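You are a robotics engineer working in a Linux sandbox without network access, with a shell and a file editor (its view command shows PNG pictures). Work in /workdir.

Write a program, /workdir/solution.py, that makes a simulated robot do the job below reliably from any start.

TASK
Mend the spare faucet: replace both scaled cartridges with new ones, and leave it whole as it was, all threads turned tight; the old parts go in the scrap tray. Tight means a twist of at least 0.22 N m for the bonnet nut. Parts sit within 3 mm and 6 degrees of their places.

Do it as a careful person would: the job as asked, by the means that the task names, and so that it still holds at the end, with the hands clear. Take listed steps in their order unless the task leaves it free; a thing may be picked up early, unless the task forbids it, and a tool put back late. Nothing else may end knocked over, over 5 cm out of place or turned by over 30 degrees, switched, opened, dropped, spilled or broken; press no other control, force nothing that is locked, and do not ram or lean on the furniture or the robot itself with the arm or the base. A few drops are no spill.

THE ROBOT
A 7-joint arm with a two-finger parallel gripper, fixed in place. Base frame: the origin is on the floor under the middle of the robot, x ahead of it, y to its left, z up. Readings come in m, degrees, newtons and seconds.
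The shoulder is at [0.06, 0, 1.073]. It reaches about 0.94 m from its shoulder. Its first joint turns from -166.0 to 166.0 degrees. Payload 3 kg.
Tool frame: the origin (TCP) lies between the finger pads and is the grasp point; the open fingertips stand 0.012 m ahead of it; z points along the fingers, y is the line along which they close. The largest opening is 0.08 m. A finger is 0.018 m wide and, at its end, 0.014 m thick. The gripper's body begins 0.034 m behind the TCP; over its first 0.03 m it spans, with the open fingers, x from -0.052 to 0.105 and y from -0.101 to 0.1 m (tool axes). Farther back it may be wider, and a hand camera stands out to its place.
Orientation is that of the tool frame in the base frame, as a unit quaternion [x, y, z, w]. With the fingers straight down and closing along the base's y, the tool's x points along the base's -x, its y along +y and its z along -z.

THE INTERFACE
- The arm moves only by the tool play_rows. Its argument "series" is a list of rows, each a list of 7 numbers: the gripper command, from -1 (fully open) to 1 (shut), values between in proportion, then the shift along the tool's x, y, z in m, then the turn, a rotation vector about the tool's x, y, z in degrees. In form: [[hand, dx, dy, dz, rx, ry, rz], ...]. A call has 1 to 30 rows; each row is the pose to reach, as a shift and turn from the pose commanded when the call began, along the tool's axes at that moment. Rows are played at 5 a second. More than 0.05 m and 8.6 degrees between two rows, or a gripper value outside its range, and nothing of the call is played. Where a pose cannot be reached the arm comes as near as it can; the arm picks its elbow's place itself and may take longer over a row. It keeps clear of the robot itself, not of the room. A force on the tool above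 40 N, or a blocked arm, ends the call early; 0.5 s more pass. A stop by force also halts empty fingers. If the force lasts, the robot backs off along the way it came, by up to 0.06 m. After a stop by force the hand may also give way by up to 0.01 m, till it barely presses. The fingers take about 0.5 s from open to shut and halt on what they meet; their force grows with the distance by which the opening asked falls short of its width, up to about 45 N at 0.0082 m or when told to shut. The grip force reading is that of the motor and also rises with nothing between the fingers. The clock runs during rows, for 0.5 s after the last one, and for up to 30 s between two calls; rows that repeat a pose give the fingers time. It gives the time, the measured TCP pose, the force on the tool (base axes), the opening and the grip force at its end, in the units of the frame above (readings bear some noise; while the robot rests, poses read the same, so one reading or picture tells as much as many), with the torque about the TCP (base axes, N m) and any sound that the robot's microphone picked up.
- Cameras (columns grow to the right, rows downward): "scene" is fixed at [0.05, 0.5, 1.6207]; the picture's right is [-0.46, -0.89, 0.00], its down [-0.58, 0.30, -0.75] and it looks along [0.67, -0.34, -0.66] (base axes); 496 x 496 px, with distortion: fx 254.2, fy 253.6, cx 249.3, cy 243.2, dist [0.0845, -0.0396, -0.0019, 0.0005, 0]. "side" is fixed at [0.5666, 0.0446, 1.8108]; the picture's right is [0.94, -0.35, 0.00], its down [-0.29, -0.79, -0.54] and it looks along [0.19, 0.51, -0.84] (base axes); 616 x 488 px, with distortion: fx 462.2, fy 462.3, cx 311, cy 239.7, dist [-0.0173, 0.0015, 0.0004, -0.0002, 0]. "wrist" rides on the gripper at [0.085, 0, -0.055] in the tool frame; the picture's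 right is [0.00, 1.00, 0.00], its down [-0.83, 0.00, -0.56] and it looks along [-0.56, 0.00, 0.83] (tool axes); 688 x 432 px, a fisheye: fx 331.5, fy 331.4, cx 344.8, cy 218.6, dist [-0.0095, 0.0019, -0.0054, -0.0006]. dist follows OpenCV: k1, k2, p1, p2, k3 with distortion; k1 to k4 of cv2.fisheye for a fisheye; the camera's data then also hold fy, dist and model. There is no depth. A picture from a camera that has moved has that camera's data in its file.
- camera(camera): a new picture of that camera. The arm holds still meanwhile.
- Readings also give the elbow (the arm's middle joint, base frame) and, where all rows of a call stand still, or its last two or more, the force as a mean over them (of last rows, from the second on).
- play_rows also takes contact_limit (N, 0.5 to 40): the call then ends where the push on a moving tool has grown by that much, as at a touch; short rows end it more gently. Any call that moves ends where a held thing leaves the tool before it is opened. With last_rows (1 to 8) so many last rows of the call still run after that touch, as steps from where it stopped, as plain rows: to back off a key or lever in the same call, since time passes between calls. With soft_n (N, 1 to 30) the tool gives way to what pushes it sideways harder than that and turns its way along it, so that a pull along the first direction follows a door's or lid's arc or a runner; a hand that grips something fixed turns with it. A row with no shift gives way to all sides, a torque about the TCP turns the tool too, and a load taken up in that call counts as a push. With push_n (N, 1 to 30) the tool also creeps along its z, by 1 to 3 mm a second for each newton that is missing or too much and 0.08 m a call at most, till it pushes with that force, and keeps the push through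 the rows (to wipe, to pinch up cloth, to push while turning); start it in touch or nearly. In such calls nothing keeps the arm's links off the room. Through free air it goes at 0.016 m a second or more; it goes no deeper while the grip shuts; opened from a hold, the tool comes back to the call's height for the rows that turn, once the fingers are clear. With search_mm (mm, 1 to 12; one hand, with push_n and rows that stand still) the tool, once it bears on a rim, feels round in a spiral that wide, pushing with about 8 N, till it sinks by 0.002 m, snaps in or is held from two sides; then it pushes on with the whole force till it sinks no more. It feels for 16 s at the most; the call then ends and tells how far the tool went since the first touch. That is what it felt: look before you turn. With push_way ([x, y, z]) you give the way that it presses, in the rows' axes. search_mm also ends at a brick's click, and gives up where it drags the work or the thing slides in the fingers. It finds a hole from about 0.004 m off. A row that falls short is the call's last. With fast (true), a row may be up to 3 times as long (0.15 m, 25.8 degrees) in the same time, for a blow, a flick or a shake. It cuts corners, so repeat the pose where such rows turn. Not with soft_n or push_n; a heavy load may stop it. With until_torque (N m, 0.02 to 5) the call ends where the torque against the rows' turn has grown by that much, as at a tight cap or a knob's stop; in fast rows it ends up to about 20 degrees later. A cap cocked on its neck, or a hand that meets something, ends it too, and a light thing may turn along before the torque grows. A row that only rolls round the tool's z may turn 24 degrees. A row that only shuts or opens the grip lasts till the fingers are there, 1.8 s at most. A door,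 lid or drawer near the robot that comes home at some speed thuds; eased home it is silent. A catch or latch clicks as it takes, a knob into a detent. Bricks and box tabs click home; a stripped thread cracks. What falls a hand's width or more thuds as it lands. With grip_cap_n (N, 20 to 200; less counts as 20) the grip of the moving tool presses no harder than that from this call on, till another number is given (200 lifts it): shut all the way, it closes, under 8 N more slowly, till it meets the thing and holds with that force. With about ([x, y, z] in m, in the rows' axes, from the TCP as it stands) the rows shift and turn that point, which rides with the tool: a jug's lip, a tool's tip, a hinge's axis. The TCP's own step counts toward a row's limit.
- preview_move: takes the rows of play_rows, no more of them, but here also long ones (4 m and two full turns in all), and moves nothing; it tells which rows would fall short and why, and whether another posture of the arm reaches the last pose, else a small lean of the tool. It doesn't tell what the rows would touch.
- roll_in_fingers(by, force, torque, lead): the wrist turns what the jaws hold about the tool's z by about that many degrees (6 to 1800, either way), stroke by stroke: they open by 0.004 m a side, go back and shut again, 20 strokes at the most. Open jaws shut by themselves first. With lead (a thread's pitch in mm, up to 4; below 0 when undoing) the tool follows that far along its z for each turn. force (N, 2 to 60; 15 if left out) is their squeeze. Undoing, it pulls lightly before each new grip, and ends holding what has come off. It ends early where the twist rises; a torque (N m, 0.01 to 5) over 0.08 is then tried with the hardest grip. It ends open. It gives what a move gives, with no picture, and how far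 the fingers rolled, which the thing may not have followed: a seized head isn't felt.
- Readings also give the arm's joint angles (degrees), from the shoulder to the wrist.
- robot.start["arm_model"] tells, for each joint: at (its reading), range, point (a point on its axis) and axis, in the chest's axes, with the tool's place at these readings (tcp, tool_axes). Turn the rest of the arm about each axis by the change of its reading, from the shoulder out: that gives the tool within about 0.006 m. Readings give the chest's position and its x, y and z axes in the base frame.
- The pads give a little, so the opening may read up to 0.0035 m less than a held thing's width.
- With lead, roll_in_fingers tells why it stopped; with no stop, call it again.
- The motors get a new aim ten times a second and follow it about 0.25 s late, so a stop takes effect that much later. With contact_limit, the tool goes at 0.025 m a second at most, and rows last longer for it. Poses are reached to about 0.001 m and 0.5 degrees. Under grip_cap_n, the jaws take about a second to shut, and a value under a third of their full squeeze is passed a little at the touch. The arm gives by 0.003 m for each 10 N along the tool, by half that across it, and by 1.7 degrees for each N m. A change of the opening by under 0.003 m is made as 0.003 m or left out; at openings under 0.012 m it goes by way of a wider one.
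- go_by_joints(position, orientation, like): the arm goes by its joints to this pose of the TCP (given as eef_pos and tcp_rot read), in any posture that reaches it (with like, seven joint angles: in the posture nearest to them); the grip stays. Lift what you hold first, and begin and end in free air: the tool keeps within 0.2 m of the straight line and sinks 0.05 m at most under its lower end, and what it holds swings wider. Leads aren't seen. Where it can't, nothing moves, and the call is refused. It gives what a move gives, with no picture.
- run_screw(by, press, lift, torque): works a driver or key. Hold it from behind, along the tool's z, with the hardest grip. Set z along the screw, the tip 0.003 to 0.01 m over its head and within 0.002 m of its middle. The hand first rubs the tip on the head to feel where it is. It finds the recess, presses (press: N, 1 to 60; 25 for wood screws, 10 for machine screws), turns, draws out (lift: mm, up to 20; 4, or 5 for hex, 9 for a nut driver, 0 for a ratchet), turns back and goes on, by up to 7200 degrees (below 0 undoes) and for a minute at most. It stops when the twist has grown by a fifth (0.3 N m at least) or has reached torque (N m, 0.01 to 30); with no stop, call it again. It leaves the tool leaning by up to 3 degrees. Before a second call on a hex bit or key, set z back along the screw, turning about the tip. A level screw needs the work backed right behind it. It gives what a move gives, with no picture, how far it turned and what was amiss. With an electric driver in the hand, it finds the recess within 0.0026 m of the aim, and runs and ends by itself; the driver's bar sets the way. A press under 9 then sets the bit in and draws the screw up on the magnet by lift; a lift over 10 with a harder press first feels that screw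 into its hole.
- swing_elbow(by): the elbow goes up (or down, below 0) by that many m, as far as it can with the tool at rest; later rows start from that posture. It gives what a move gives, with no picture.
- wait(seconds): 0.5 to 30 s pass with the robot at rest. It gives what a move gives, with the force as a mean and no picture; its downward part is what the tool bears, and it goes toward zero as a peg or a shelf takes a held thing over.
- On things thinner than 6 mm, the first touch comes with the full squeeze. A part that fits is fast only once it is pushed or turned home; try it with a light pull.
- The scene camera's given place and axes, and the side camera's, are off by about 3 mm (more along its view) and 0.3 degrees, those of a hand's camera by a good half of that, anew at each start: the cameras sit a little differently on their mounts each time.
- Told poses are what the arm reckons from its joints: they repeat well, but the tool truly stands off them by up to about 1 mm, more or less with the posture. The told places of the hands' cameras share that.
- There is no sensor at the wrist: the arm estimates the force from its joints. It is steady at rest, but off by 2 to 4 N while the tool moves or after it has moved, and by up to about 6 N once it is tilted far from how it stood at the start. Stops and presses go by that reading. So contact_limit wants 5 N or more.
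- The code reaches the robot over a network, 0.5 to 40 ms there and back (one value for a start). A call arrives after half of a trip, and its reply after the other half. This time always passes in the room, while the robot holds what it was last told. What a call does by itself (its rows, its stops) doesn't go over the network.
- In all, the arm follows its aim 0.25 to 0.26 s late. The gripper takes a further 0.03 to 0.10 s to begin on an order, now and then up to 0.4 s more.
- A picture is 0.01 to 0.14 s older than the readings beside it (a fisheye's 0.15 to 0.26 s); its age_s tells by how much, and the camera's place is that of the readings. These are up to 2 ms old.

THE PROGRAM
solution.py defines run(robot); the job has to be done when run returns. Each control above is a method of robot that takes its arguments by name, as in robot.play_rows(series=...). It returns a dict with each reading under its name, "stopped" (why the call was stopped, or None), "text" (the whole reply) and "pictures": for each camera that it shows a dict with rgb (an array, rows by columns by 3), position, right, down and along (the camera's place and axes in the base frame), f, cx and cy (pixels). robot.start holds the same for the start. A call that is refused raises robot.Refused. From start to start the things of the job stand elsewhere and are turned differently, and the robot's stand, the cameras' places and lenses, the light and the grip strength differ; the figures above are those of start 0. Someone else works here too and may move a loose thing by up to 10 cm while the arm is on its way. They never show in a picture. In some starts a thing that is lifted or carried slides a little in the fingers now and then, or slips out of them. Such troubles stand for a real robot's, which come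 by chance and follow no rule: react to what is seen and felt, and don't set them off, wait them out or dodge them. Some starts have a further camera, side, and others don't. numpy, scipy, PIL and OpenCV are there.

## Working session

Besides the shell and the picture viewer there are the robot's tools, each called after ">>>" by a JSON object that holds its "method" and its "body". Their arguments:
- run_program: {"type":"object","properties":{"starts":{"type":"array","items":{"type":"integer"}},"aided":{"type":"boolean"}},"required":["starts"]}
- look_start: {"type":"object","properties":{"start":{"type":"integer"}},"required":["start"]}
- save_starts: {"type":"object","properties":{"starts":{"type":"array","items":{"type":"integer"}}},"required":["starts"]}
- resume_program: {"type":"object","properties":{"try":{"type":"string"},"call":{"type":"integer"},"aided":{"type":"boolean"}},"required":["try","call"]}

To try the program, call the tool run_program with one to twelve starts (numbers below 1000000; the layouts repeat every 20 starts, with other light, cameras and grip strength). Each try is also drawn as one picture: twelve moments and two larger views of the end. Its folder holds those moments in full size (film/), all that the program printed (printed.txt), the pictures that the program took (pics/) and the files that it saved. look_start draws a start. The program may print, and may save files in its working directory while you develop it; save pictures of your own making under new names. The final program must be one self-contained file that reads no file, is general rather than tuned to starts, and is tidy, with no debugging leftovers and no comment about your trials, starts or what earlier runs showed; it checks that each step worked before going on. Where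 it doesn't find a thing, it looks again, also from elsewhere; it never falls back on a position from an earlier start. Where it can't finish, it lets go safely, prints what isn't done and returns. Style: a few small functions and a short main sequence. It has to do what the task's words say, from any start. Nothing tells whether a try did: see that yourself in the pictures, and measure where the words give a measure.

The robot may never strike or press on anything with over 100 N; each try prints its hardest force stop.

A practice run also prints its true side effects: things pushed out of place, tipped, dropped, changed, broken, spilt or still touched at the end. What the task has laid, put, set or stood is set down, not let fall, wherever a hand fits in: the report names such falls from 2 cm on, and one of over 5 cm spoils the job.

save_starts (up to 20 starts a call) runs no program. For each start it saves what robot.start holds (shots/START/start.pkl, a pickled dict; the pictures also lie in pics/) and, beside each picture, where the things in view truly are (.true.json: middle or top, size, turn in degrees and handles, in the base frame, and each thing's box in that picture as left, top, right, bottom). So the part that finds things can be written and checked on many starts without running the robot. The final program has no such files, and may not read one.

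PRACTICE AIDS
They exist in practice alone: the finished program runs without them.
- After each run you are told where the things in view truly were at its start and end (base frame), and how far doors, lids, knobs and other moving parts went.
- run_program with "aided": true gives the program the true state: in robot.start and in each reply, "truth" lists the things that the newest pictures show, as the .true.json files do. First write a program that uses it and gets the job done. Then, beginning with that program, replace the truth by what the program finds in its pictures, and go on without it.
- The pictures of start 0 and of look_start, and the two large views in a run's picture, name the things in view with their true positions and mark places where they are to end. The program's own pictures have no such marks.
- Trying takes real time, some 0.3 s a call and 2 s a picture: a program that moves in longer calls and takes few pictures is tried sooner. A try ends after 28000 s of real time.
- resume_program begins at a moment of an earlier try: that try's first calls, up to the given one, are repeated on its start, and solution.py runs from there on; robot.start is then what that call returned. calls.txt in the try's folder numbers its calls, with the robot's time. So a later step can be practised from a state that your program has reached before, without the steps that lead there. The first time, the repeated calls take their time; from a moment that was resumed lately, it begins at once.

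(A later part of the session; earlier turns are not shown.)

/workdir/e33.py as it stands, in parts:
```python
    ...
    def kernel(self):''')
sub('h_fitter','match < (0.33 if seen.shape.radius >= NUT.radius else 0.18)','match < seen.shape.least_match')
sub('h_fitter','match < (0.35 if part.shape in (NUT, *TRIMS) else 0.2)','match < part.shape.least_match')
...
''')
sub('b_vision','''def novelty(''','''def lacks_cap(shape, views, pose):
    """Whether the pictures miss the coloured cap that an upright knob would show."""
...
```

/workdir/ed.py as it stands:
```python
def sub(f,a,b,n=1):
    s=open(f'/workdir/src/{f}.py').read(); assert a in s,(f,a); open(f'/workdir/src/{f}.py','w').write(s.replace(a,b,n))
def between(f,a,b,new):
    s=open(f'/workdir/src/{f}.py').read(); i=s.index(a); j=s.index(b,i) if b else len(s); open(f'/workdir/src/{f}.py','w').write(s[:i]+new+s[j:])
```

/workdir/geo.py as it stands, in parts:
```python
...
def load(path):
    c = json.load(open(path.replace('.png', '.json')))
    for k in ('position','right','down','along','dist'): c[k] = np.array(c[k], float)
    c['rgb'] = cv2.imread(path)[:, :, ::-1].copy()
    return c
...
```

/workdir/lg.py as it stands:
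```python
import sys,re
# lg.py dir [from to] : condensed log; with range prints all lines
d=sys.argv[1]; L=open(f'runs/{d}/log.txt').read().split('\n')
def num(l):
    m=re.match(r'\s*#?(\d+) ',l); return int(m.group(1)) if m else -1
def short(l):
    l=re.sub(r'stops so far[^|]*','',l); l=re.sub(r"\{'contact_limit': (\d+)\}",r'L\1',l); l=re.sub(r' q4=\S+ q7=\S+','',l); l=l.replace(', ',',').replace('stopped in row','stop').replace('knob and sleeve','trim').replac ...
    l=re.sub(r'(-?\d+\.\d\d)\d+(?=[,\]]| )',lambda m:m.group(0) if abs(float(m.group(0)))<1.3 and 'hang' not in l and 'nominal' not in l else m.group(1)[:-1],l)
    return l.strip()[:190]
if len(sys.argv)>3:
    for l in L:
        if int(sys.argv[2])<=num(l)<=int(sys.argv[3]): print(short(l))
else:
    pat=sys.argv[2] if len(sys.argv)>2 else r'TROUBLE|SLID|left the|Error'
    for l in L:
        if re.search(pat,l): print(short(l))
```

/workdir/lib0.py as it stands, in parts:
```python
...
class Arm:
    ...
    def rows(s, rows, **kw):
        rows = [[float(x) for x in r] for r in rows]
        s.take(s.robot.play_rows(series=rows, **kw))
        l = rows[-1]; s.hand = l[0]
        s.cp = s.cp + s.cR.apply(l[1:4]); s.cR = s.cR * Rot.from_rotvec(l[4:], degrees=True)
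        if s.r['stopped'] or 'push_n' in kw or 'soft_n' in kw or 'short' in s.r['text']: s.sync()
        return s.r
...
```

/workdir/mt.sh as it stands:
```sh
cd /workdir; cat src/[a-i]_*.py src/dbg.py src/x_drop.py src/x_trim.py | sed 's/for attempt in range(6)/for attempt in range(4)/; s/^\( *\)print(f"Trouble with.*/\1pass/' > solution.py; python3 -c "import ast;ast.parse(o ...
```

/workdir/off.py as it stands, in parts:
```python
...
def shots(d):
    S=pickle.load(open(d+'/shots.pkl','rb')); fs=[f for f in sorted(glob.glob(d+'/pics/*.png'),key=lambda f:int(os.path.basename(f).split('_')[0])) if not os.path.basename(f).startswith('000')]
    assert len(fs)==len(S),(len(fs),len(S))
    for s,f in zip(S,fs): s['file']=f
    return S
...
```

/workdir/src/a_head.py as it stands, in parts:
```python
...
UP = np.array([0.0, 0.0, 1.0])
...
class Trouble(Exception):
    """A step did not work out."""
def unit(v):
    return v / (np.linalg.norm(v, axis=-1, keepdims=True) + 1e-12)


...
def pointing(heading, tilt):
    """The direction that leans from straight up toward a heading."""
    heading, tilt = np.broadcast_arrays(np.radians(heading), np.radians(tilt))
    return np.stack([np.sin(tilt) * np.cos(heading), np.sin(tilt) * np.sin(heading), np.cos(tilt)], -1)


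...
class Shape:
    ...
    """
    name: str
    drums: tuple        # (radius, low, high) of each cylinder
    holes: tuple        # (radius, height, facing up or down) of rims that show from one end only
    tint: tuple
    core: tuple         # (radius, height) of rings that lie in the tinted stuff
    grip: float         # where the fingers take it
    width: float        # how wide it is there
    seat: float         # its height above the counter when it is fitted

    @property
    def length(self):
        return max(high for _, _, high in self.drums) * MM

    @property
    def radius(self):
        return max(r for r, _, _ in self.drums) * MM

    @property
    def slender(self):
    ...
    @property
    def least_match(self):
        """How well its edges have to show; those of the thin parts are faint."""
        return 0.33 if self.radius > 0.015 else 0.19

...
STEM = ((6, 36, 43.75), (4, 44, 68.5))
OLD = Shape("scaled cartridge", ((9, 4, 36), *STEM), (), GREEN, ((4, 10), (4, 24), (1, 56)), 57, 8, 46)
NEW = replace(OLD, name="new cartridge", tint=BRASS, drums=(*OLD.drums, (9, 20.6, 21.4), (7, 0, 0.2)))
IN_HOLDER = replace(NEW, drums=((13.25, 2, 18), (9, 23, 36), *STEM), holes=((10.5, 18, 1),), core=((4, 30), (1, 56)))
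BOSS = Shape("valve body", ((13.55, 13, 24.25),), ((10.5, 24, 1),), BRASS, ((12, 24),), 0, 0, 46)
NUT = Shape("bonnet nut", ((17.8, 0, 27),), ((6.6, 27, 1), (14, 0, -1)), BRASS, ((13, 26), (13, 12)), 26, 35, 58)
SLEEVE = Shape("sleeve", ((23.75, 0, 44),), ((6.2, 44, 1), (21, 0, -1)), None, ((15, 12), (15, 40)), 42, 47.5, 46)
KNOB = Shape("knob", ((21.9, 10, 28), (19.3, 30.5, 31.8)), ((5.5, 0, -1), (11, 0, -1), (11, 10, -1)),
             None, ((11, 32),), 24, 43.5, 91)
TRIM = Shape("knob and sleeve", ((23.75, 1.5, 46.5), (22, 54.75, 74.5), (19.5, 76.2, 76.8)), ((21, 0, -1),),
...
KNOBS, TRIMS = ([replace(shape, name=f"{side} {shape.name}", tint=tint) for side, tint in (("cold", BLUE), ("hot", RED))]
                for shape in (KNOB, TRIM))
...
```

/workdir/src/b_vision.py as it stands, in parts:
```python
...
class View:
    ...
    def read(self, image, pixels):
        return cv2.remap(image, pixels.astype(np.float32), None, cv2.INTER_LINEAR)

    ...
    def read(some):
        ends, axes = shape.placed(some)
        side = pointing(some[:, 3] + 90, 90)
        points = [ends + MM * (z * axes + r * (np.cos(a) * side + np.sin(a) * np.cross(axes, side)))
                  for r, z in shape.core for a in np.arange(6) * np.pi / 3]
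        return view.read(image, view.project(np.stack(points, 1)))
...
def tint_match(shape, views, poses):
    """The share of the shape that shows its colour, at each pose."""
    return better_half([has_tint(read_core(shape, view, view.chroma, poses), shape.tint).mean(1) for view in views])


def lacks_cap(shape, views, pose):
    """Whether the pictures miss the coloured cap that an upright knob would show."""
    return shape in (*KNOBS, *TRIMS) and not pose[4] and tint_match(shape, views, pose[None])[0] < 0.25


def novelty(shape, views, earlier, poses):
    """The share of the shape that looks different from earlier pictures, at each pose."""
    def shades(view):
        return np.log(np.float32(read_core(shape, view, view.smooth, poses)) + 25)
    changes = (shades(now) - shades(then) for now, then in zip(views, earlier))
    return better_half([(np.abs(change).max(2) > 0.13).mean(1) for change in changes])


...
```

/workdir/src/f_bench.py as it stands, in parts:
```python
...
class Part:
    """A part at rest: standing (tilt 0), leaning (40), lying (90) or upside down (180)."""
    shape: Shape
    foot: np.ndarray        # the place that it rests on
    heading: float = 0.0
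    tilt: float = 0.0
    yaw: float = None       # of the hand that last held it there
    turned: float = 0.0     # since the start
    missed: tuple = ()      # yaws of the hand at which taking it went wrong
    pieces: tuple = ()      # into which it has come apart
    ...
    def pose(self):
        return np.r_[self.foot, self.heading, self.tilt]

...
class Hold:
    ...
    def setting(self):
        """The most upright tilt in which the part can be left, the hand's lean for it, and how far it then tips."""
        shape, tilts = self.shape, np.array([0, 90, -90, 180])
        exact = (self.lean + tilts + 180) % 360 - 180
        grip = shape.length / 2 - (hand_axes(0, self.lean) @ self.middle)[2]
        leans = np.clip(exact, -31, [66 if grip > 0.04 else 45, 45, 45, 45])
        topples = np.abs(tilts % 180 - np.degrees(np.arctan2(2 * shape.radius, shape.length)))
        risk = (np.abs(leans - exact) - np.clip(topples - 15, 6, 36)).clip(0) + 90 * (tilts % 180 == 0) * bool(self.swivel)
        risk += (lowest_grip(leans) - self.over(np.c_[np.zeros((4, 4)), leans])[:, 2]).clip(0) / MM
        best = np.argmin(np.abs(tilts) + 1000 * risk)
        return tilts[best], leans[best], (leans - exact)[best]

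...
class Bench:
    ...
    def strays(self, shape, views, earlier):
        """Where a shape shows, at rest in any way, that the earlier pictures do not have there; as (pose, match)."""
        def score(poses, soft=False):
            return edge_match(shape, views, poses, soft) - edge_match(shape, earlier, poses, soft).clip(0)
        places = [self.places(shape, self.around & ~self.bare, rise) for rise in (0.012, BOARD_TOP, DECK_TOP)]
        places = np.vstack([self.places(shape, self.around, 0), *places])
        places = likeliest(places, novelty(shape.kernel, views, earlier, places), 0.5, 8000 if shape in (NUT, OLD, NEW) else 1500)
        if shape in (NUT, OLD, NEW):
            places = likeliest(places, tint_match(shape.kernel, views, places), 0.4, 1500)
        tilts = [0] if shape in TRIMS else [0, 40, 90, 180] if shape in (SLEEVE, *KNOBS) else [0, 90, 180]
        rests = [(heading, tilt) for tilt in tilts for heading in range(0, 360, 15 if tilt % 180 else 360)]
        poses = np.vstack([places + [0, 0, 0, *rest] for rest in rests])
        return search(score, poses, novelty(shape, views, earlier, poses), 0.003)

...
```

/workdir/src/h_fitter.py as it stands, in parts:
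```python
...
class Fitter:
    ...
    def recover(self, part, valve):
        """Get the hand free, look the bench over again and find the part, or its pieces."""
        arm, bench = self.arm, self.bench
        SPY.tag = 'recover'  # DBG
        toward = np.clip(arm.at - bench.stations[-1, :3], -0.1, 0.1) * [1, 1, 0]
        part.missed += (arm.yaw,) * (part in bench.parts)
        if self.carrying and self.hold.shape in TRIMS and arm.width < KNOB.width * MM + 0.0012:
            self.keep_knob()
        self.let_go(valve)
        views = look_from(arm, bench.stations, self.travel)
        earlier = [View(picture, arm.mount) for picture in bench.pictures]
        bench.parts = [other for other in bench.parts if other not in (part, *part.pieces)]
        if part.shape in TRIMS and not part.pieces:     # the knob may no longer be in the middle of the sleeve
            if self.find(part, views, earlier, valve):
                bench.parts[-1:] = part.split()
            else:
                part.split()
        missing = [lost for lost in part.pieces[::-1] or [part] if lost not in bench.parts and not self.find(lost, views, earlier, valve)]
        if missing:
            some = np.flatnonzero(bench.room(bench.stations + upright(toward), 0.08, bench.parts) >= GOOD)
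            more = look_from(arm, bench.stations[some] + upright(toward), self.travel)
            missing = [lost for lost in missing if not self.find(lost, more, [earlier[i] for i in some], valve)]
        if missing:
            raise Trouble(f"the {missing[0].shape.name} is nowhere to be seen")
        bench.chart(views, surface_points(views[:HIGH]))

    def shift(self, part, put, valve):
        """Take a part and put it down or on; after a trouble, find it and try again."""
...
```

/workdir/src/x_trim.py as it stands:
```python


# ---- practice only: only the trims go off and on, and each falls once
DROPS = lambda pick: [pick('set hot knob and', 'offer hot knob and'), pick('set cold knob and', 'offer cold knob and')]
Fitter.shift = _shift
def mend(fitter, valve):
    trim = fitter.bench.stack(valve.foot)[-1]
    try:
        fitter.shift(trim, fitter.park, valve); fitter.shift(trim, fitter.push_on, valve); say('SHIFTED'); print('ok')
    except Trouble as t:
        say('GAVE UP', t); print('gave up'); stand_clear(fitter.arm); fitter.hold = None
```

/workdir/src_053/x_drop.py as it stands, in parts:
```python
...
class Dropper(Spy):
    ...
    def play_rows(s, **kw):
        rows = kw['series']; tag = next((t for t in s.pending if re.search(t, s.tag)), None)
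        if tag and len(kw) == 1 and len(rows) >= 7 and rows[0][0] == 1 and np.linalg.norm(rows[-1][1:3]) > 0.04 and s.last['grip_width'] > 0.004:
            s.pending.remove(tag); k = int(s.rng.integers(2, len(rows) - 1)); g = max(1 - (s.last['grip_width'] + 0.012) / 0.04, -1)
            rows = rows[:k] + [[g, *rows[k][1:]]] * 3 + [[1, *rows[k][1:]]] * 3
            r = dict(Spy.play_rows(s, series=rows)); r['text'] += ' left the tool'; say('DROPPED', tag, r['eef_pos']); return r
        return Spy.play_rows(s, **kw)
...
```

```bash
cd /workdir; for s in 1 6 7 9; do echo == $s; python3 lg.py 055_start$s 'DROPPED|TROUBLE|GAVE|SHIFTED|found|spot' | sed -E 's/(found [a-z ]+\[[^]]*\]).*/\1/; s/ \[[0-9]+\]//; s/TROUBLE (\w+) .* the (\w+ \w+ \w+ \w+).*/T \1 \2/' | grep -v 'trim$' | cut -c1-90 | awk '{printf "%s; ", $0} END {print ""}' | sed -E 's/(0\.[0-9]{3})[0-9]+/\1/g'; done
```

```text
== 1
#41 spot hot trim [0.675,0.31,0.86,144.7,0.254] room 5 t0; #42 DROPPED set hot knob and [0.676,0.31,1.0448]; #42 T set part slipped out of; #69 found hot trim [0.682,0.303,0.861,0.0,0.0,0.300]; #69 found hot knob [0.694,0.303,0.876,198.0,40.0,0.438]; #69 found sleeve [0.578,0.431,0.904,0.0,0.0,0.193]; #92 found sleeve [0.398,0.134,0.852,178.5,90.0,0.306]; #92 TROUBLE recover the sleeve is nowhere to be seen; #119 found hot knob [0.693,0.302,0.876,194.25,40.0,0.452]; #119 found sleeve [0.582,0.435,0.903,0.0,0.0,0.213]; #142 found sleeve [0.753,0.002,0.845,222.75,90.0,0.267]; #142 TROUBLE recover the sleeve is nowhere to be seen; #169 found hot knob [0.694,0.302,0.876,201.75,40.0,0.467]; #169 found sleeve [0.592,0.468,0.901,62.25,90.0,0.177]; #192 found sleeve [0.579,0.432,0.904,0.0,0.0,0.250]; #192 TROUBLE recover the sleeve is nowhere to be seen; #192 GAVE UP the hot trim could not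 be dealt with; #203 spot cold trim [0.457,0.287,0.86,45.0,-0.105] room 4 t0; #223 DROPPED offer cold knob and [0.457,0.287,0.999]; #223 T offer part slipped out of; #250 found cold knob [0.454,0.249,0.866,38.25,40.0,0.396]; #250 found sleeve [0.556,0.283,0.902,0.0,0.0,0.239]; #275 found sleeve [0.316,0.552,0.889,167.25,90.0,0.263]; #275 TROUBLE recover the sleeve is nowhere to be seen; #302 found cold knob [0.471,0.257,0.876,150.75,40.0,0.476]; #302 found sleeve [0.556,0.282,0.903,0.0,0.0,0.238]; #327 found sleeve [0.316,0.553,0.884,167.25,90.0,0.296]; #327 TROUBLE recover the sleeve is nowhere to be seen; #354 found cold knob [0.470,0.257,0.876,159.0,40.0,0.531]; #354 found sleeve [0.556,0.283,0.902,0.0,0.0,0.251]; #379 found sleeve [0.316,0.550,0.892,167.25,90.0,0.312]; #379 TROUBLE recover the sleeve is nowhere to be seen; #379 GAVE UP the cold trim could not be dealt with; 
== 6
#42 spot hot trim [0.465,0.67,0.858,47.7,0.104] room 5 t0; #43 DROPPED set hot knob and [0.464,0.669,1.029]; #43 T set part slipped out of; #70 found hot knob [0.552,0.633,0.859,273.75,90.0,0.512]; #70 found sleeve [0.533,0.588,0.901,243.75,40.0,0.263]; #93 found sleeve [0.416,0.263,0.904,270.75,40.0,0.231]; #93 TROUBLE recover the sleeve is nowhere to be seen; #120 found hot knob [0.552,0.633,0.858,272.0,90.0,0.587]; #120 found sleeve [0.532,0.585,0.903,243.75,40.0,0.261]; #143 found sleeve [0.599,0.206,0.888,266.25,40.0,0.226]; #143 TROUBLE recover the sleeve is nowhere to be seen; #170 found hot knob [0.551,0.633,0.858,273.5,90.0,0.576]; #170 found sleeve [0.532,0.593,0.897,255.75,40.0,0.228]; #193 found sleeve [0.577,0.204,0.887,273.0,40.0,0.224]; #193 TROUBLE recover the sleeve is nowhere to be seen; #193 GAVE UP the hot trim could not be dealt with; #204 spot cold trim [0.48,0.362,0.858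,62.7,-0.059] room 5 t0; #221 DROPPED offer cold knob and [0.481,0.362,0.977]; #221 T offer part slipped out of; #248 found cold knob [0.53,0.384,0.892,258.0,40.0,0.569]; #248 found sleeve [0.485,0.362,0.858,62.7,0.0,0.911]; #282 T offer sleeve is not where; #283 spot cold knob [0.457,0.325,0.858,168.8,25.0] room 3 t0; #290 spot cold knob [0.457,0.625,0.858,168.9,25.0] room 5 t0; #299 T set cold knob is not; #327 found cold knob [0.473,0.631,0.864,0.0,180.0,0.485]; #330 T grasp cold knob is not; #358 found cold knob [0.473,0.633,0.858,0.0,180.0,0.468]; #362 T grasp cold knob is not; #362 GAVE UP the cold knob could not be dealt with; 
== 7
#42 spot hot trim [0.712,0.392,0.859,35.2,0.143] room 5 t0; #43 DROPPED set hot knob and [0.713,0.392,1.0453]; #43 T set part slipped out of; #70 found hot knob [0.729,0.36,0.865,186.0,40.0,0.809]; #70 found sleeve [0.653,0.458,0.864,0.0,0.0,0.439]; #73 T grasp sleeve is not where; #100 found sleeve [0.656,0.459,0.859,0.0,0.0,0.461]; #103 T grasp sleeve is not where; #130 found sleeve [0.656,0.459,0.859,0.0,0.0,0.459]; #142 spot sleeve [0.562,0.482,0.859,-50.1,20.2] room 3 t0; #167 spot hot knob [0.712,0.385,0.859,-55.8,34.5] room 1 t0; #174 spot hot knob [0.705,0.325,0.859,-55.7,34.5] room 1 t0; #181 T set hot knob is not; #208 found hot knob [0.699,0.324,0.857,238.5,40.0,0.298]; #231 found hot knob [0.891,0.144,0.861,352.5,40.0,0.349]; #234 T grasp hand was held up; #263 found hot knob [0.887,0.153,0.859,353.0,40.0,0.482]; #266 T grasp hot knob is not; #294 found hot knob [0.888,0.158,0.859,352.5,40.0,0.464]; #297 T grasp hot knob is not; #297 GAVE UP the hot knob could not be dealt with; #308 spot cold trim [0.51,0.137,0.859,48.7,-0.057] room 5 t0; #328 DROPPED offer cold knob and [0.578,0.227,1.0487]; #328 T offer part slipped out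 of; #355 found cold knob [0.702,0.323,0.867,212.25,40.0,0.415]; #355 found sleeve [0.579,0.226,0.902,0.0,0.0,0.213]; #380 found sleeve [0.580,0.228,0.899,0.0,0.0,0.244]; #380 TROUBLE recover the sleeve is nowhere to be seen; #407 found cold knob [0.702,0.323,0.867,212.25,40.0,0.463]; #407 found sleeve [0.579,0.225,0.901,0.0,0.0,0.221]; #432 found sleeve [0.580,0.227,0.899,0.0,0.0,0.245]; #432 TROUBLE recover the sleeve is nowhere to be seen; #459 found cold knob [0.702,0.323,0.867,211.75,40.0,0.479]; #459 found sleeve [0.579,0.225,0.903,0.0,0.0,0.208]; #484 found sleeve [0.580,0.227,0.899,0.0,0.0,0.271]; #484 TROUBLE recover the sleeve is nowhere to be seen; #484 GAVE UP the cold trim could not be dealt with; 
== 9
#41 spot hot trim [0.442,0.497,0.859,27.4,0.023] room 4 t0; #60 DROPPED offer hot knob and [0.442,0.497,0.976]; #60 T offer part slipped out of; #87 found hot trim [0.444,0.502,0.856,0.0,0.0,0.600]; #96 spot hot knob [0.435,0.272,0.859,42.5,0.056] room 5 t0; #108 T grasp sleeve is not where; #135 found sleeve [0.440,0.541,0.859,0.0,180.0,0.652]; #145 spot sleeve [0.42,0.52,0.859,-2.6,45.0] room 1 t-90; #151 spot sleeve [0.427,0.43,0.859,102.4,45.0] room 0 t-90; #171 spot sleeve [0.42,0.467,0.859,147.3,-4.8] room 3 t90; #179 T set sleeve is not where; #206 found sleeve [0.848,0.452,0.867,117.75,90.0,0.213]; #231 found sleeve [0.607,0.064,0.867,265.5,40.0,0.320]; #231 TROUBLE recover the sleeve is nowhere to be seen; #258 found sleeve [0.476,0.272,0.876,96.0,90.0,0.390]; #268 spot sleeve [0.42,0.475,0.859,66.1,-5.3] room 3 t90; #287 spot sleeve [0.42,0.527,0.859,96.6,-31.0] room 4 t0; #335 SHIFTED; #345 spot cold trim [0.45,0.265,0.859,55.7,0.208] room 5 t0; #346 DROPPED set cold knob and [0.450,0.265,1.0457]; #346 T set part slipped out of; #373 found cold knob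 [0.540,0.222,0.880,149.25,40.0,0.599]; #373 found sleeve [0.464,0.261,0.860,0.0,0.0,0.990]; #383 spot sleeve [0.442,0.265,0.859,40.9,0.134] room 5 t0; #407 spot cold knob [0.42,0.445,0.859,98.9,45.0] room 4 t0; #414 spot cold knob [0.442,0.512,0.859,188.8,45.0] room 4 t0; #423 T set cold knob is not; #451 found cold knob [0.449,0.518,0.862,0.0,180.0,0.567]; #460 spot cold knob [0.412,0.497,0.859,229.2,-31.0] room 0 t90; #501 spot cold knob [0.42,0.272,0.859,96.9,-15.1] room 3 t-90; #519 spot cold knob [0.435,0.445,0.859,159.5,45.0] room 4 t0; #536 T grasp fingers caught more than; #564 found cold knob [0.434,0.440,0.858,300.0,40.0,0.747]; #574 spot cold knob [0.427,0.445,0.859,116.7,45.0] room 4 t0; #586 T grasp cold knob is not; #613 found cold knob [0.431,0.441,0.858,305.25,40.0,0.757]; #622 spot cold knob [0.427,0.445,0.859,107.0,45.0] room 4 t0; #634 T grasp cold knob is not; #661 found cold knob [0.426,0.439,0.860,279.75,40.0,0.770]; #670 spot cold knob [0.427,0.445,0.859,120.7,45.0] room 4 t0; #681 T grasp cold knob is not; #681 GAVE UP the cold knob could not be dealt with; 
```

```bash
cd /workdir && python3 lg.py 055_start9 564 587 | grep -E '^#|set cold' | cut -c1-140 | head -32; python3 lg.py 055_start6 'see cold knob|see sleeve' | cut -c1-170;  python3 lg.py 055_start7 'see hot knob|see sleeve' | cut -c1-170;  python3 lg.py 055_start9 'see sleeve' | cut -c1-170 | head -4; python3 lg.py 055_start10 'TROUBLE|DROPPED' | cut -c1-120
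```

```text
#564 [1069] found cold knob [0.4348,0.4405,0.858,300.0,40.0,0.7479] [0.448,0.4313,0.8648,198.75,40.0,0.5177] [0.4477,0.4325,0.864,206.25,40.
#564 [1069] grip cold knob [0.4323,0.4448,0.8818,120.0,35.0] 4 part [0.4348,0.4405,0.8599,300.0,40.0]
#567 [1103] see cold knob [0.4329,0.4416,0.8599,296.75,40.0] moved [-1.8,1.125] match 0.7808 ERR [-2.1,1.6,-3.1] t40
#574 [1113] nominal [2.7,-0.0,5.5] 74.9 ERR [-1.2,2.3,0.0] t40
#574 [1113] spot cold knob [0.4275,0.445,0.8599,116.7,45.0] room 4 t0
575 [1116.5] set cold knob n=3  p=[0.4252,0.4502,0.9142] yaw=116.6 lean=44.9 F=[0.2,-0.8,-1.1] Mz=-0.02 w=0.042 gf=40.8
#576 [1116] nominal [2.7,-0.0,5.5] 74.9 ERR [-1.2,1.9,0.3] t30
577 [1117.7] set cold knob n=2 L12 p=[0.4245,0.4508,0.9024] yaw=116.7 lean=45.1 F=[-0.2,-1.3,-0.5] Mz=0.27 w=0.042 gf=40.8
578 [1118.6] set cold knob n=2 L12 p=[0.4255,0.4502,0.9023] yaw=116.8 lean=45.3 F=[-0.9,-1.1,-0.3] Mz=0.15 w=0.042 gf=40.6
579 [1121.5] set cold knob n=14 L5 p=[0.4245,0.4501,0.8809] yaw=116.7 lean=45.1 F=[-1.1,-1.4,1.5] Mz=0.25 w=0.042 gf=40.5 stop 12: TOUCH
#579 [1122] gap [-0.3543,-0.1548,-0.2178]
580 [1122.4] set cold knob n=1  p=[0.4245,0.4501,0.8808] yaw=116.7 lean=45.1 F=[-0.8,-1.5,1.2] Mz=0.26 w=0.057 gf=0.0
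581 [1123.7] set cold knob n=4  p=[0.4242,0.4501,0.9202] yaw=116.8 lean=44.8 F=[-1.7,-0.8,-2.7] Mz=0.2 w=0.057 gf=0.0
#582 [1124] see cold knob [0.4296,0.4413,0.8599,116.7,0.0] moved [6.25,-11.8] match 0.3904 ERR [-1.4,1.3,-3.1] t39
#582 [1124] grip cold knob [0.4296,0.4413,0.8839,-38.2,0.0] 4 part [0.4296,0.4413,0.8599,116.7,0.0]
#586 [1133] see cold knob [0.4227,0.448,0.8599,116.7,0.0] moved [-6.9,6.6] match 0.2382 ERR [-8.3,8.0,-3.1] t39
#586 [1133] TROUBLE grasp cold knob the cold knob is not where it should be
#197 [462] see cold trim [0.5752,0.4012,0.9048,0.0,0.0] moved [-0.3125,0.3125] match 0.6617 ERR [-0.8,0.2,-1.2] t0
#211 [487] see cold trim [0.4809,0.3622,0.8588,62.7,0.0] moved [0.9375,-0.3125] match 0.5796 ERR [-1.1,-0.8,-0.2] t0
#214 [489] see cold trim [0.4806,0.3623,0.8588,62.7,0.0] moved [-0.3125,0.0625] match 0.5759 ERR [-1.4,-0.7,-0.2] t0
#251 [570] see sleeve [0.4865,0.3639,0.8588,62.7,0.0] moved [1.3,1.25] match 0.4806 ERR [1.5,0.9,-1.2] t0
#270 [607] see cold knob [0.53,0.3856,0.8922,263.5,40.0] moved [0.0,0.875] match 0.4722 ERR [-1.0,1.6,-3.8] t145
#278 [621] see sleeve [0.5695,0.3909,0.9051,152.8,0.0] moved [-5.0,-10.0] match 0.3328 ERR [-8.5,-9.1,-0.9] t0
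#280 [622] see sleeve [0.5708,0.374,0.9051,152.8,0.0] moved [1.3,-16.8] match 0.3801 ERR [-7.2,-26.0,-0.9] t0
#282 [624] see sleeve [0.5741,0.3895,0.9051,152.8,0.0] moved [3.3,15.4] match 0.2812 ERR [-3.9,-10.5,-0.9] t0
#299 [662] see cold knob [0.4727,0.6323,0.8588,168.9,0.0] moved [15.1,7.3] match 0.5535 ERR [-1.3,-0.7,-1.2] t180
#330 [734] see cold knob [0.473,0.6317,0.8588,0.0,180.0] moved [0.0,0.25] match 0.3121 ERR [-1.0,-1.3,-1.2] t180
#362 [810] see cold knob [0.477,0.6303,0.8588,0.0,180.0] moved [3.1,-3.5] match 0.2656 ERR [3.0,-2.7,-1.2] t180
#35 [58] see hot trim [0.5927,0.3769,0.9053,0.0,0.0] moved [-0.5,0.5625] match 0.7189 ERR [-1.3,-0.1,-0.7] t0
#73 [140] see sleeve [0.6542,0.4737,0.8593,0.0,0.0] moved [0.75,15.1] match 0.2467 ERR [-0.8,9.7,-5.7] t12
#103 [205] see sleeve [0.6536,0.4701,0.8593,0.0,0.0] moved [-3.1,10.6] match 0.2732 ERR [-1.4,6.1,-5.7] t12
#133 [270] see sleeve [0.6507,0.4574,0.8593,0.0,0.0] moved [-5.9,-2.3] match 0.339 ERR [-4.3,-6.6,-5.7] t12
#136 [272] see sleeve [0.6515,0.4573,0.8593,0.0,0.0] moved [0.75,-0.125] match 0.3727 ERR [-3.5,-6.7,-5.7] t12
#153 [309] see sleeve [0.5592,0.4859,0.8593,-50.4,0.0] moved [-3.25,3.3] match 0.7433 ERR [-0.8,-0.1,-0.7] t0
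#157 [318] see hot knob [0.7286,0.3611,0.8653,178.5,40.0] moved [-1.125,1.125] match 0.556 ERR [-2.4,1.1,-1.7] t142
#160 [322] see hot knob [0.7286,0.3589,0.8653,179.25,40.0] moved [0.0,-2.25] match 0.7613 ERR [-2.4,-1.1,-1.7] t142
#181 [356] see hot knob [0.6999,0.3234,0.8593,-55.8,0.0] moved [-5.1,-1.5] match 0.6057 ERR [-0.1,0.4,-0.7] t180
#266 [554] see hot knob [0.9002,0.1434,0.8593,361.0,40.0] moved [12.5,-10.1] match 0.1368 ERR [200.2,-179.6,-0.7] t180
#297 [623] see hot knob [0.8851,0.1693,0.8593,360.0,40.0] moved [-3.8,10.9] match 0.2602 ERR [185.1,-153.7,-0.7] t180
#108 [186] see sleeve [0.4729,0.5116,0.8599,0.0,0.0] moved [28.4,9.0] match 0.2075 ERR [33.9,-30.4,-0.1] t180
#138 [251] see sleeve [0.4392,0.5464,0.8599,0.0,180.0] moved [-1.0,4.6] match 0.4336 ERR [0.2,4.4,-0.1] t180
#160 [291] see sleeve [0.4166,0.4417,0.8599,283.0,90.0] moved [-9.0,3.1] match 0.7875 ERR [-0.4,1.7,-2.1] t90
#164 [301] see sleeve [0.4188,0.4377,0.8599,282.2,90.0] moved [2.1,-3.9] match 0.4635 ERR [1.8,-2.3,-2.1] t90
#42 [75] DROPPED set hot knob and [0.5232,0.6278,1.0447]
#42 [75] TROUBLE set hot trim the part slipped out of the fingers
#194 [346] DROPPED offer cold knob and [0.5896,0.3889,1.0493]
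#194 [346] TROUBLE offer cold trim the part slipped out of the fingers
#246 [446] TROUBLE recover the sleeve is nowhere to be seen
#298 [577] TROUBLE recover the sleeve is nowhere to be seen
#353 [744] TROUBLE grasp sleeve the sleeve is not where it should be
#383 [813] TROUBLE grasp sleeve the sleeve is not where it should be
#489 [1013] TROUBLE set cold knob the cold knob is not where it should be
```

```bash
cd /workdir && python3 - <<'EOF'
import pickle
s=pickle.load(open('/workdir/runs/055_start9/shots.pkl','rb'))
for x in s:
    if 85<x['call']<112: print(x['call'],x['tag'],[(t['name'][:6],t['centre'],t.get('tilt')) for t in x['truth'] if ('hot knob' in t['name'] or 'sleeve' in t['name']) and 'centre' in t and t['centre'][2]!=0.928])
EOF
python3 lg.py 055_start9 88 100 | grep -v '^#' | cut -c1-170
```

```text
87 recover [('trim s', [0.443, 0.499, 0.882], 0), ('hot kn', [0.444, 0.502, 0.921], 0)]
90 grasp hot knob [('trim s', [0.443, 0.499, 0.882], 0), ('hot kn', [0.444, 0.502, 0.921], 0)]
96 lift hot knob [('trim s', [0.443, 0.499, 0.914], 0), ('hot kn', [0.444, 0.502, 0.953], 0)]
99 set hot knob [('trim s', [0.439, 0.542, 0.882], 180), ('hot kn', [0.435, 0.273, 0.91], 0)]
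104 set hot knob [('trim s', [0.439, 0.542, 0.882], 180), ('hot kn', [0.434, 0.272, 0.877], 0)]
108 grasp sleeve [('trim s', [0.439, 0.542, 0.882], 180), ('hot kn', [0.434, 0.272, 0.877], 0)]
88 [149.0] grasp hot knob n=1  p=[0.5172,0.3355,1.0805] yaw=138.4 lean=-0.0 F=[-0.4,-1.0,-0.4] Mz=0.03 w=0.056 gf=0.1
89 [152.8] grasp hot knob n=16  p=[0.4452,0.5024,0.9634] yaw=27.4 lean=0.5 F=[-0.7,-2.1,-0.3] Mz=0.02 w=0.056 gf=0.0
91 [153.9] grasp hot knob n=2 L12 p=[0.4447,0.5026,0.9554] yaw=27.1 lean=-0.2 F=[-0.5,-1.9,0.1] Mz=-0.01 w=0.056 gf=0.1
92 [157.0] grasp hot knob n=13 L8 p=[0.4444,0.5028,0.9278] yaw=27.5 lean=-0.2 F=[-0.3,0.5,3.1] Mz=0.1 w=0.056 gf=0.1
93 [158.4] grasp hot knob n=1  p=[0.4444,0.5029,0.9278] yaw=27.5 lean=0.1 F=[0.1,-0.3,2.2] Mz=0.08 w=0.043 gf=41.1
94 [159.6] lift hot knob n=2 L35 p=[0.4444,0.5022,0.9398] yaw=27.5 lean=-0.2 F=[-0.9,-1.0,-2.0] Mz=0.09 w=0.043 gf=41.1
95 [160.7] lift hot knob n=3  p=[0.4444,0.5029,0.9603] yaw=27.5 lean=0.1 F=[-0.2,-1.0,-2.6] Mz=0.01 w=0.043 gf=41.0
97 [168.9] set hot knob n=22  p=[0.4358,0.2864,1.0209] yaw=41.7 lean=0.0 F=[-0.6,1.1,0.7] Mz=0.18 w=0.043 gf=40.8
98 [172.4] set hot knob n=15  p=[0.4353,0.2729,0.9173] yaw=42.7 lean=-0.3 F=[-1.3,-0.3,-0.3] Mz=0.04 w=0.043 gf=41.2
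100 [173.7] set hot knob n=2 L12 p=[0.4349,0.2726,0.9055] yaw=42.2 lean=0.1 F=[-0.8,0.2,0.5] Mz=0.17 w=0.043 gf=40.4
```

```bash
cd /workdir && cat > e34.py <<'EOF'
from ed import *
between('a_head','''    @property
    def least_match''','''    @property
    def kernel''','')
sub('a_head','''    seat: float         # its height above the counter when it is fitted
''','''    seat: float         # its height above the counter when it is fitted
    match: float = 0.33     # how well its edges have to show
''')
sub('a_head','57, 8, 46)','57, 8, 46, 0.19)')
sub('a_head','((12, 24),), 0, 0, 46)','((12, 24),), 0, 0, 46, 0.19)')
sub('a_head','24, 43.5, 91)','24, 43.5, 91, 0.25)')
sub('h_fitter','least_match','match',5)
sub('f_bench','''        risk = (np.abs(leans - exact) - np.clip(topples - 15, 6, 36)).clip(0) + 90 * (tilts % 180 == 0) * bool(self.swivel)
''','''        leeway = np.clip(topples - 15, 6, 16 if shape in KNOBS else 36)     # a knob stands on its narrow hub
        risk = (np.abs(leans - exact) - leeway).clip(0) + 90 * (tilts % 180 == 0) * bool(self.swivel)
''')
between('b_vision','def lacks_cap','def novelty','''def lacks_cap(shape, views, pose):
    """Whether the pictures that face a knob's top miss its coloured cap."""
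    facing = [view for view in views if unit(view.eye - pose[:3] - shape.length * UP) @ pointing(*pose[3:]) > 0.4]
    return shape in (*KNOBS, *TRIMS) and bool(facing) and tint_match(shape, facing, pose[None])[0] < 0.25


''')
between('f_bench','        tilts = [0] if shape in TRIMS','        poses = np.vstack([places + ','''        steps = {0: 360} if shape in TRIMS else {0: 360, 90: 15, 180: 360}
        steps.update({40: 30, 140: 30} if shape in (SLEEVE, *KNOBS) else {})
        rests = [(heading, tilt) for tilt, step in steps.items() for heading in range(0, 360, step)]
''')
sub('f_bench','standing (tilt 0), leaning (40), lying (90) or upside down (180)','standing (tilt 0), lying (90), upside down (180) or leaning between these')
sub('h_fitter','''        if missing:
            raise Trouble(f"the {missing[0].shape.name} is nowhere to be seen")
''','''        if missing:
            for piece in part.pieces:
                if piece.astray and piece not in missing:
                    self.shift(piece, self.park, valve)     # it may hide the other
            raise Trouble(f"the {missing[0].shape.name} is nowhere to be seen")
''')
EOF
PYTHONPATH=. python3 e34.py && python3 - <<'EOF'
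s=open('/workdir/src/x_drop.py').read()
# also allow a fall during the lift, as seen in real tries
s=s.replace("len(rows) >= 7 and rows[0][0] == 1 and np.linalg.norm(rows[-1][1:3]) > 0.04 and","rows[0][0] == 1 and (len(rows) >= 7 and np.linalg.norm(rows[-1][1:3]) > 0.04 or 'lift' in tag and s.last['eef_pos'][2] < 0.93) and")
s=s.replace("k = int(s.rng.integers(2, len(rows) - 1))","k = int(s.rng.integers(0, 2) if 'lift' in tag else s.rng.integers(2, len(rows) - 1))")
open('/workdir/src/x_drop.py','w').write(s)
s=open('/workdir/src/x_trim.py').read()
s=s.replace("[pick('set hot knob and', 'offer hot knob and'), ","['lift hot knob and', ")
open('/workdir/src/x_trim.py','w').write(s)
EOF
./mt.sh
```

```text
1709 solution.py
```

>>> {"method": "run_program", "body": {"starts": [9,12,13,14], "aided": true}}

```text
start 9: the program ran to its end; ended at 908 s after 445 calls; force stops 0; side effects: fc knob cold broken; picture: runs/056_start9/film.png
truly, at the start (base frame, m): spare faucet middle [0.518, 0.367, 0.919], turned -86.0 degrees; brass cartridge middle [0.546, 0.557, 0.9], turned -66.0 degrees; trim sleeve middle [0.543, 0.443, 0.928], turned -86.0 degrees; brass cartridge middle [0.441, 0.585, 0.894], turned 159.0 degrees; trim sleeve middle [0.553, 0.294, 0.928], turned -86.0 degrees; hot knob middle [0.543, 0.443, 0.968], turned -86.0 degrees; cold knob middle [0.553, 0.294, 0.968], turned -86.0 degrees; scrap tray top [0.51, 0.157, 0.864], turned -82.0 degrees; scrap tray middle [0.51, 0.157, 0.872], turned -82.0 degrees; salt crock middle [0.718, 0.135, 0.898], turned -90.0 degrees; glass blending bowl middle [0.712, 0.272, 0.885], turned -90.0 degrees
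truly, at the end (base frame, m): spare faucet middle [0.518, 0.367, 0.919], turned -86.0 degrees; brass cartridge middle [0.546, 0.557, 0.9], turned -66.0 degrees; trim sleeve middle [0.543, 0.443, 0.928], turned -90.0 degrees; brass cartridge middle [0.441, 0.585, 0.894], turned 159.0 degrees; trim sleeve middle [0.405, 0.256, 0.884], turned 71.0 degrees; hot knob middle [0.543, 0.443, 0.968], turned -83.0 degrees; bonnet nut middle [0.552, 0.294, 0.931], turned -86.0 degrees; cold knob middle [7.052, -16.049, -60.016], turned -60.0 degrees; scaled cartridge middle [0.552, 0.294, 0.94], turned -86.0 degrees; scrap tray top [0.51, 0.157, 0.864], turned -82.0 degrees; scrap tray middle [0.51, 0.157, 0.872], turned -82.0 degrees; glass blending bowl middle [0.712, 0.272, 0.885], turned -90.0 degrees
truly, parts that move: tablet press lever turns from 0 (shut) to 95 (open) degrees: 95 at the start, 95 to 95 on the way, 95 at the end; saturday morning lid turns from 0 (shut) to 110 (open) degrees: -0 at the start, -0 to -0 on the way, -0 at the end; friday morning lid turns from 0 (shut) to 110 (open) degrees: -0 at the start, -0 to -0 on the way, -0 at the end; thursday morning lid turns from 0 (shut) to 110 (open) degrees: -0 at the start, -0 to -0 on the way, -0 at the end; top right bench drawer slides from 0 (shut) to 359 (open) mm: 0 at the start, 0 to 0 on the way, 0 at the end
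ok
gave up
Both cartridges are replaced.
cpu 825

start 12: the program ran to its end; ended at 904 s after 448 calls; force stops 0; side effects: none; picture: runs/056_start12/film.png
truly, at the start (base frame, m): spare faucet middle [0.433, 0.504, 0.919], turned -84.0 degrees; brass cartridge middle [0.498, 0.692, 0.9], turned -96.0 degrees; trim sleeve middle [0.454, 0.582, 0.928], turned -84.0 degrees; brass cartridge middle [0.57, 0.381, 0.894], turned -172.0 degrees; trim sleeve middle [0.471, 0.433, 0.928], turned -84.0 degrees; hot knob middle [0.454, 0.582, 0.968], turned -84.0 degrees; cold knob middle [0.471, 0.433, 0.968], turned -84.0 degrees; scrap tray top [0.436, 0.29, 0.864], turned -98.0 degrees; scrap tray middle [0.436, 0.29, 0.872], turned -98.0 degrees; cartridge holder middle [0.526, 0.689, 0.871], turned -96.0 degrees
truly, at the end (base frame, m): spare faucet middle [0.433, 0.504, 0.919], turned -84.0 degrees; brass cartridge middle [0.498, 0.692, 0.9], turned -96.0 degrees; trim sleeve middle [0.454, 0.582, 0.928], turned -85.0 degrees; brass cartridge middle [0.57, 0.381, 0.894], turned -172.0 degrees; trim sleeve middle [0.471, 0.432, 0.928], turned -83.0 degrees; hot knob middle [0.454, 0.582, 0.968], turned -84.0 degrees; cold knob middle [0.363, 0.678, 0.882], turned 5.0 degrees; scrap tray top [0.437, 0.287, 0.864], turned -99.0 degrees; cartridge holder middle [0.526, 0.689, 0.871], turned -96.0 degrees; leaflet middle [0.453, 0.944, 0.993], turned -90.0 degrees; saturday morning lid middle [0.623, 0.751, 0.884], turned to -0.0 degrees (shut 0.0, open 110.0); vitamin tablet middle [0.626, 0.652, 0.867], turned -90.0 degrees; vitamin tablet middle [0.626, 0.68, 0.867], turned -90.0 degrees; vitamin tablet middle [0.626, 0.624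, 0.867], turned -90.0 degrees; friday morning lid middle [0.623, 0.777, 0.884], turned to -0.0 degrees (shut 0.0, open 110.0); tablet dish middle [0.64, 0.65, 0.868], turned -90.0 degrees
truly, parts that move: saturday morning lid turns from 0 (shut) to 110 (open) degrees: -0 at the start, -0 to -0 on the way, -0 at the end; friday morning lid turns from 0 (shut) to 110 (open) degrees: -0 at the start, -0 to -0 on the way, -0 at the end; tablet press lever turns from 0 (shut) to 95 (open) degrees: 95 at the start, 95 to 95 on the way, 95 at the end; top right bench drawer slides from 0 (shut) to 359 (open) mm: 0 at the start, 0 to 0 on the way, 0 at the end
ok
gave up
Both cartridges are replaced.
cpu 928

start 13: the program ran to its end; ended at 754 s after 387 calls; force stops 0; side effects: none; picture: runs/056_start13/film.png
truly, at the start (base frame, m): spare faucet middle [0.596, 0.454, 0.919], turned -77.0 degrees; brass cartridge middle [0.631, 0.695, 0.9], turned -98.0 degrees; trim sleeve middle [0.608, 0.534, 0.928], turned -77.0 degrees; brass cartridge middle [0.572, 0.649, 0.894], turned 2.0 degrees; trim sleeve middle [0.643, 0.388, 0.928], turned -77.0 degrees; hot knob middle [0.608, 0.534, 0.968], turned -77.0 degrees; cold knob middle [0.643, 0.388, 0.968], turned -77.0 degrees; scrap tray top [0.596, 0.243, 0.864], turned -91.0 degrees; scrap tray middle [0.596, 0.243, 0.872], turned -91.0 degrees
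truly, at the end (base frame, m): spare faucet middle [0.596, 0.454, 0.919], turned -77.0 degrees; brass cartridge middle [0.631, 0.695, 0.9], turned -98.0 degrees; trim sleeve middle [0.608, 0.533, 0.928], turned -61.0 degrees; brass cartridge middle [0.572, 0.649, 0.894], turned 2.0 degrees; trim sleeve middle [0.642, 0.388, 0.928], turned -77.0 degrees; hot knob middle [0.608, 0.534, 0.968], turned -47.0 degrees; cold knob middle [0.643, 0.388, 0.968], turned -79.0 degrees; scrap tray top [0.596, 0.243, 0.864], turned -91.0 degrees; scrap tray middle [0.596, 0.243, 0.872], turned -91.0 degrees; glass blending bowl middle [0.812, 0.372, 0.885], turned -90.0 degrees; salt crock middle [0.818, 0.235, 0.898], turned -90.0 degrees; tablet press middle [0.85, 0.48, 0.886], turned -90.0 degrees; tablet press lever middle [0.943, 0.48, 1.017], turned to 95.0 degrees (shut 0.0, open 95.0); calcium tablet middle [0.804, 0.574, 0.867], turned -90.0 degrees; tablet dish middle [0.79, 0.6, 0.868], turned -90.0 degrees; calcium tablet middle [0.804, 0.602, 0.867], turned -90.0 degrees
truly, parts that move: tablet press lever turns from 0 (shut) to 95 (open) degrees: 95 at the start, 95 to 95 on the way, 95 at the end; top right bench drawer slides from 0 (shut) to 359 (open) mm: 0 at the start, 0 to 0 on the way, 0 at the end; saturday morning lid turns from 0 (shut) to 110 (open) degrees: -0 at the start, -0 to -0 on the way, -0 at the end; friday morning lid turns from 0 (shut) to 110 (open) degrees: -0 at the start, -0 to -0 on the way, -0 at the end; thursday morning lid turns from 0 (shut) to 110 (open) degrees: -0 at the start, -0 to -0 on the way, -0 at the end; wednesday morning lid turns from 0 (shut) to 110 (open) degrees: -0 at the start, -0 to -0 on the way, -0 at the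 end; second right bench drawer slides from 0 (shut) to 359 (open) mm: 0 at the start, 0 to 0 on the way, 0 at the end
ok
ok
Both cartridges are replaced.
cpu 382

start 14: the program ran to its end; ended at 691 s after 328 calls; force stops 0; side effects: fc knob cold broken; picture: runs/056_start14/film.png
truly, at the start (base frame, m): spare faucet middle [0.565, 0.457, 0.919], turned -73.0 degrees; brass cartridge middle [0.494, 0.672, 0.894], turned -77.0 degrees; trim sleeve middle [0.572, 0.537, 0.928], turned -73.0 degrees; brass cartridge middle [0.679, 0.653, 0.894], turned -16.0 degrees; trim sleeve middle [0.616, 0.394, 0.928], turned -73.0 degrees; hot knob middle [0.572, 0.537, 0.968], turned -73.0 degrees; cold knob middle [0.616, 0.394, 0.968], turned -73.0 degrees; scrap tray top [0.565, 0.233, 0.864], turned -94.0 degrees; scrap tray middle [0.565, 0.233, 0.872], turned -94.0 degrees
truly, at the end (base frame, m): spare faucet middle [0.565, 0.457, 0.919], turned -73.0 degrees; brass cartridge middle [0.494, 0.672, 0.894], turned -77.0 degrees; trim sleeve middle [0.572, 0.538, 0.928], turned -178.0 degrees; brass cartridge middle [0.679, 0.653, 0.894], turned -16.0 degrees; trim sleeve middle [0.51, 0.338, 0.882], turned -74.0 degrees; hot knob middle [0.572, 0.537, 0.968], turned -72.0 degrees; bonnet nut middle [0.616, 0.394, 0.931], turned -73.0 degrees; cold knob middle [7.09, -15.944, -59.986], turned -99.0 degrees; scaled cartridge middle [0.616, 0.394, 0.94], turned -73.0 degrees; scrap tray top [0.565, 0.233, 0.864], turned -94.0 degrees; makeup mirror head middle [1.0, 0.32, 1.095], turned to -0.0 degrees (shut 0.0, open 35.0); tablet press lever middle [0.893, 0.48, 1.017], turned to 95.0 degrees (shut 0.0, open 95.0); mirror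 dimmer middle [0.952, 0.32, 0.894], turned to 0.0 degrees (shut 0.0, open 120.0); salt crock middle [0.768, 0.235, 0.898], turned -90.0 degrees; salt scoop middle [0.875, 0.323, 0.87], turned -90.0 degrees; glass blending bowl middle [0.762, 0.372, 0.885], turned -90.0 degrees
truly, parts that move: tablet press lever turns from 0 (shut) to 95 (open) degrees: 95 at the start, 95 to 95 on the way, 95 at the end; makeup mirror head turns from 0 (shut) to 35 (open) degrees: -0 at the start, -0 to -0 on the way, -0 at the end; saturday morning lid turns from 0 (shut) to 110 (open) degrees: -0 at the start, -0 to -0 on the way, -0 at the end; friday morning lid turns from 0 (shut) to 110 (open) degrees: -0 at the start, -0 to -0 on the way, -0 at the end; top right bench drawer slides from 0 (shut) to 359 (open) mm: 0 at the start, 0 to 0 on the way, 0 at the end; mirror dimmer turns from 0 (shut) to 120 (open) degrees: 0 at the start, 0 to 0 on the way, 0 at the end; toothbrush power button slides from 0 (shut) to 3 (open) mm: -0 at the start, -0 to -0 on the way, -0 at the end
ok
gave up
Both cartridges are replaced.
cpu 707
```

```bash
cd /workdir && cat mk.sh && ./mk.sh && wc -l solution.py && ls src && ls runs | tail -5
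```

```text
#!/bin/bash
cd /workdir; cat src/[a-i]_*.py src/dbg.py > solution.py; python3 -m py_compile solution.py && wc -l solution.py
1665 solution.py
1665 solution.py
a_head.py
b_vision.py
c_arm.py
d_stereo.py
dbg.py
e_chart.py
f_bench.py
g_survey.py
h_fitter.py
i_main.py
x_drop.py
x_exp.py
x_survey.py
x_trim.py
055_start9
056_start12
056_start13
056_start14
056_start9
```

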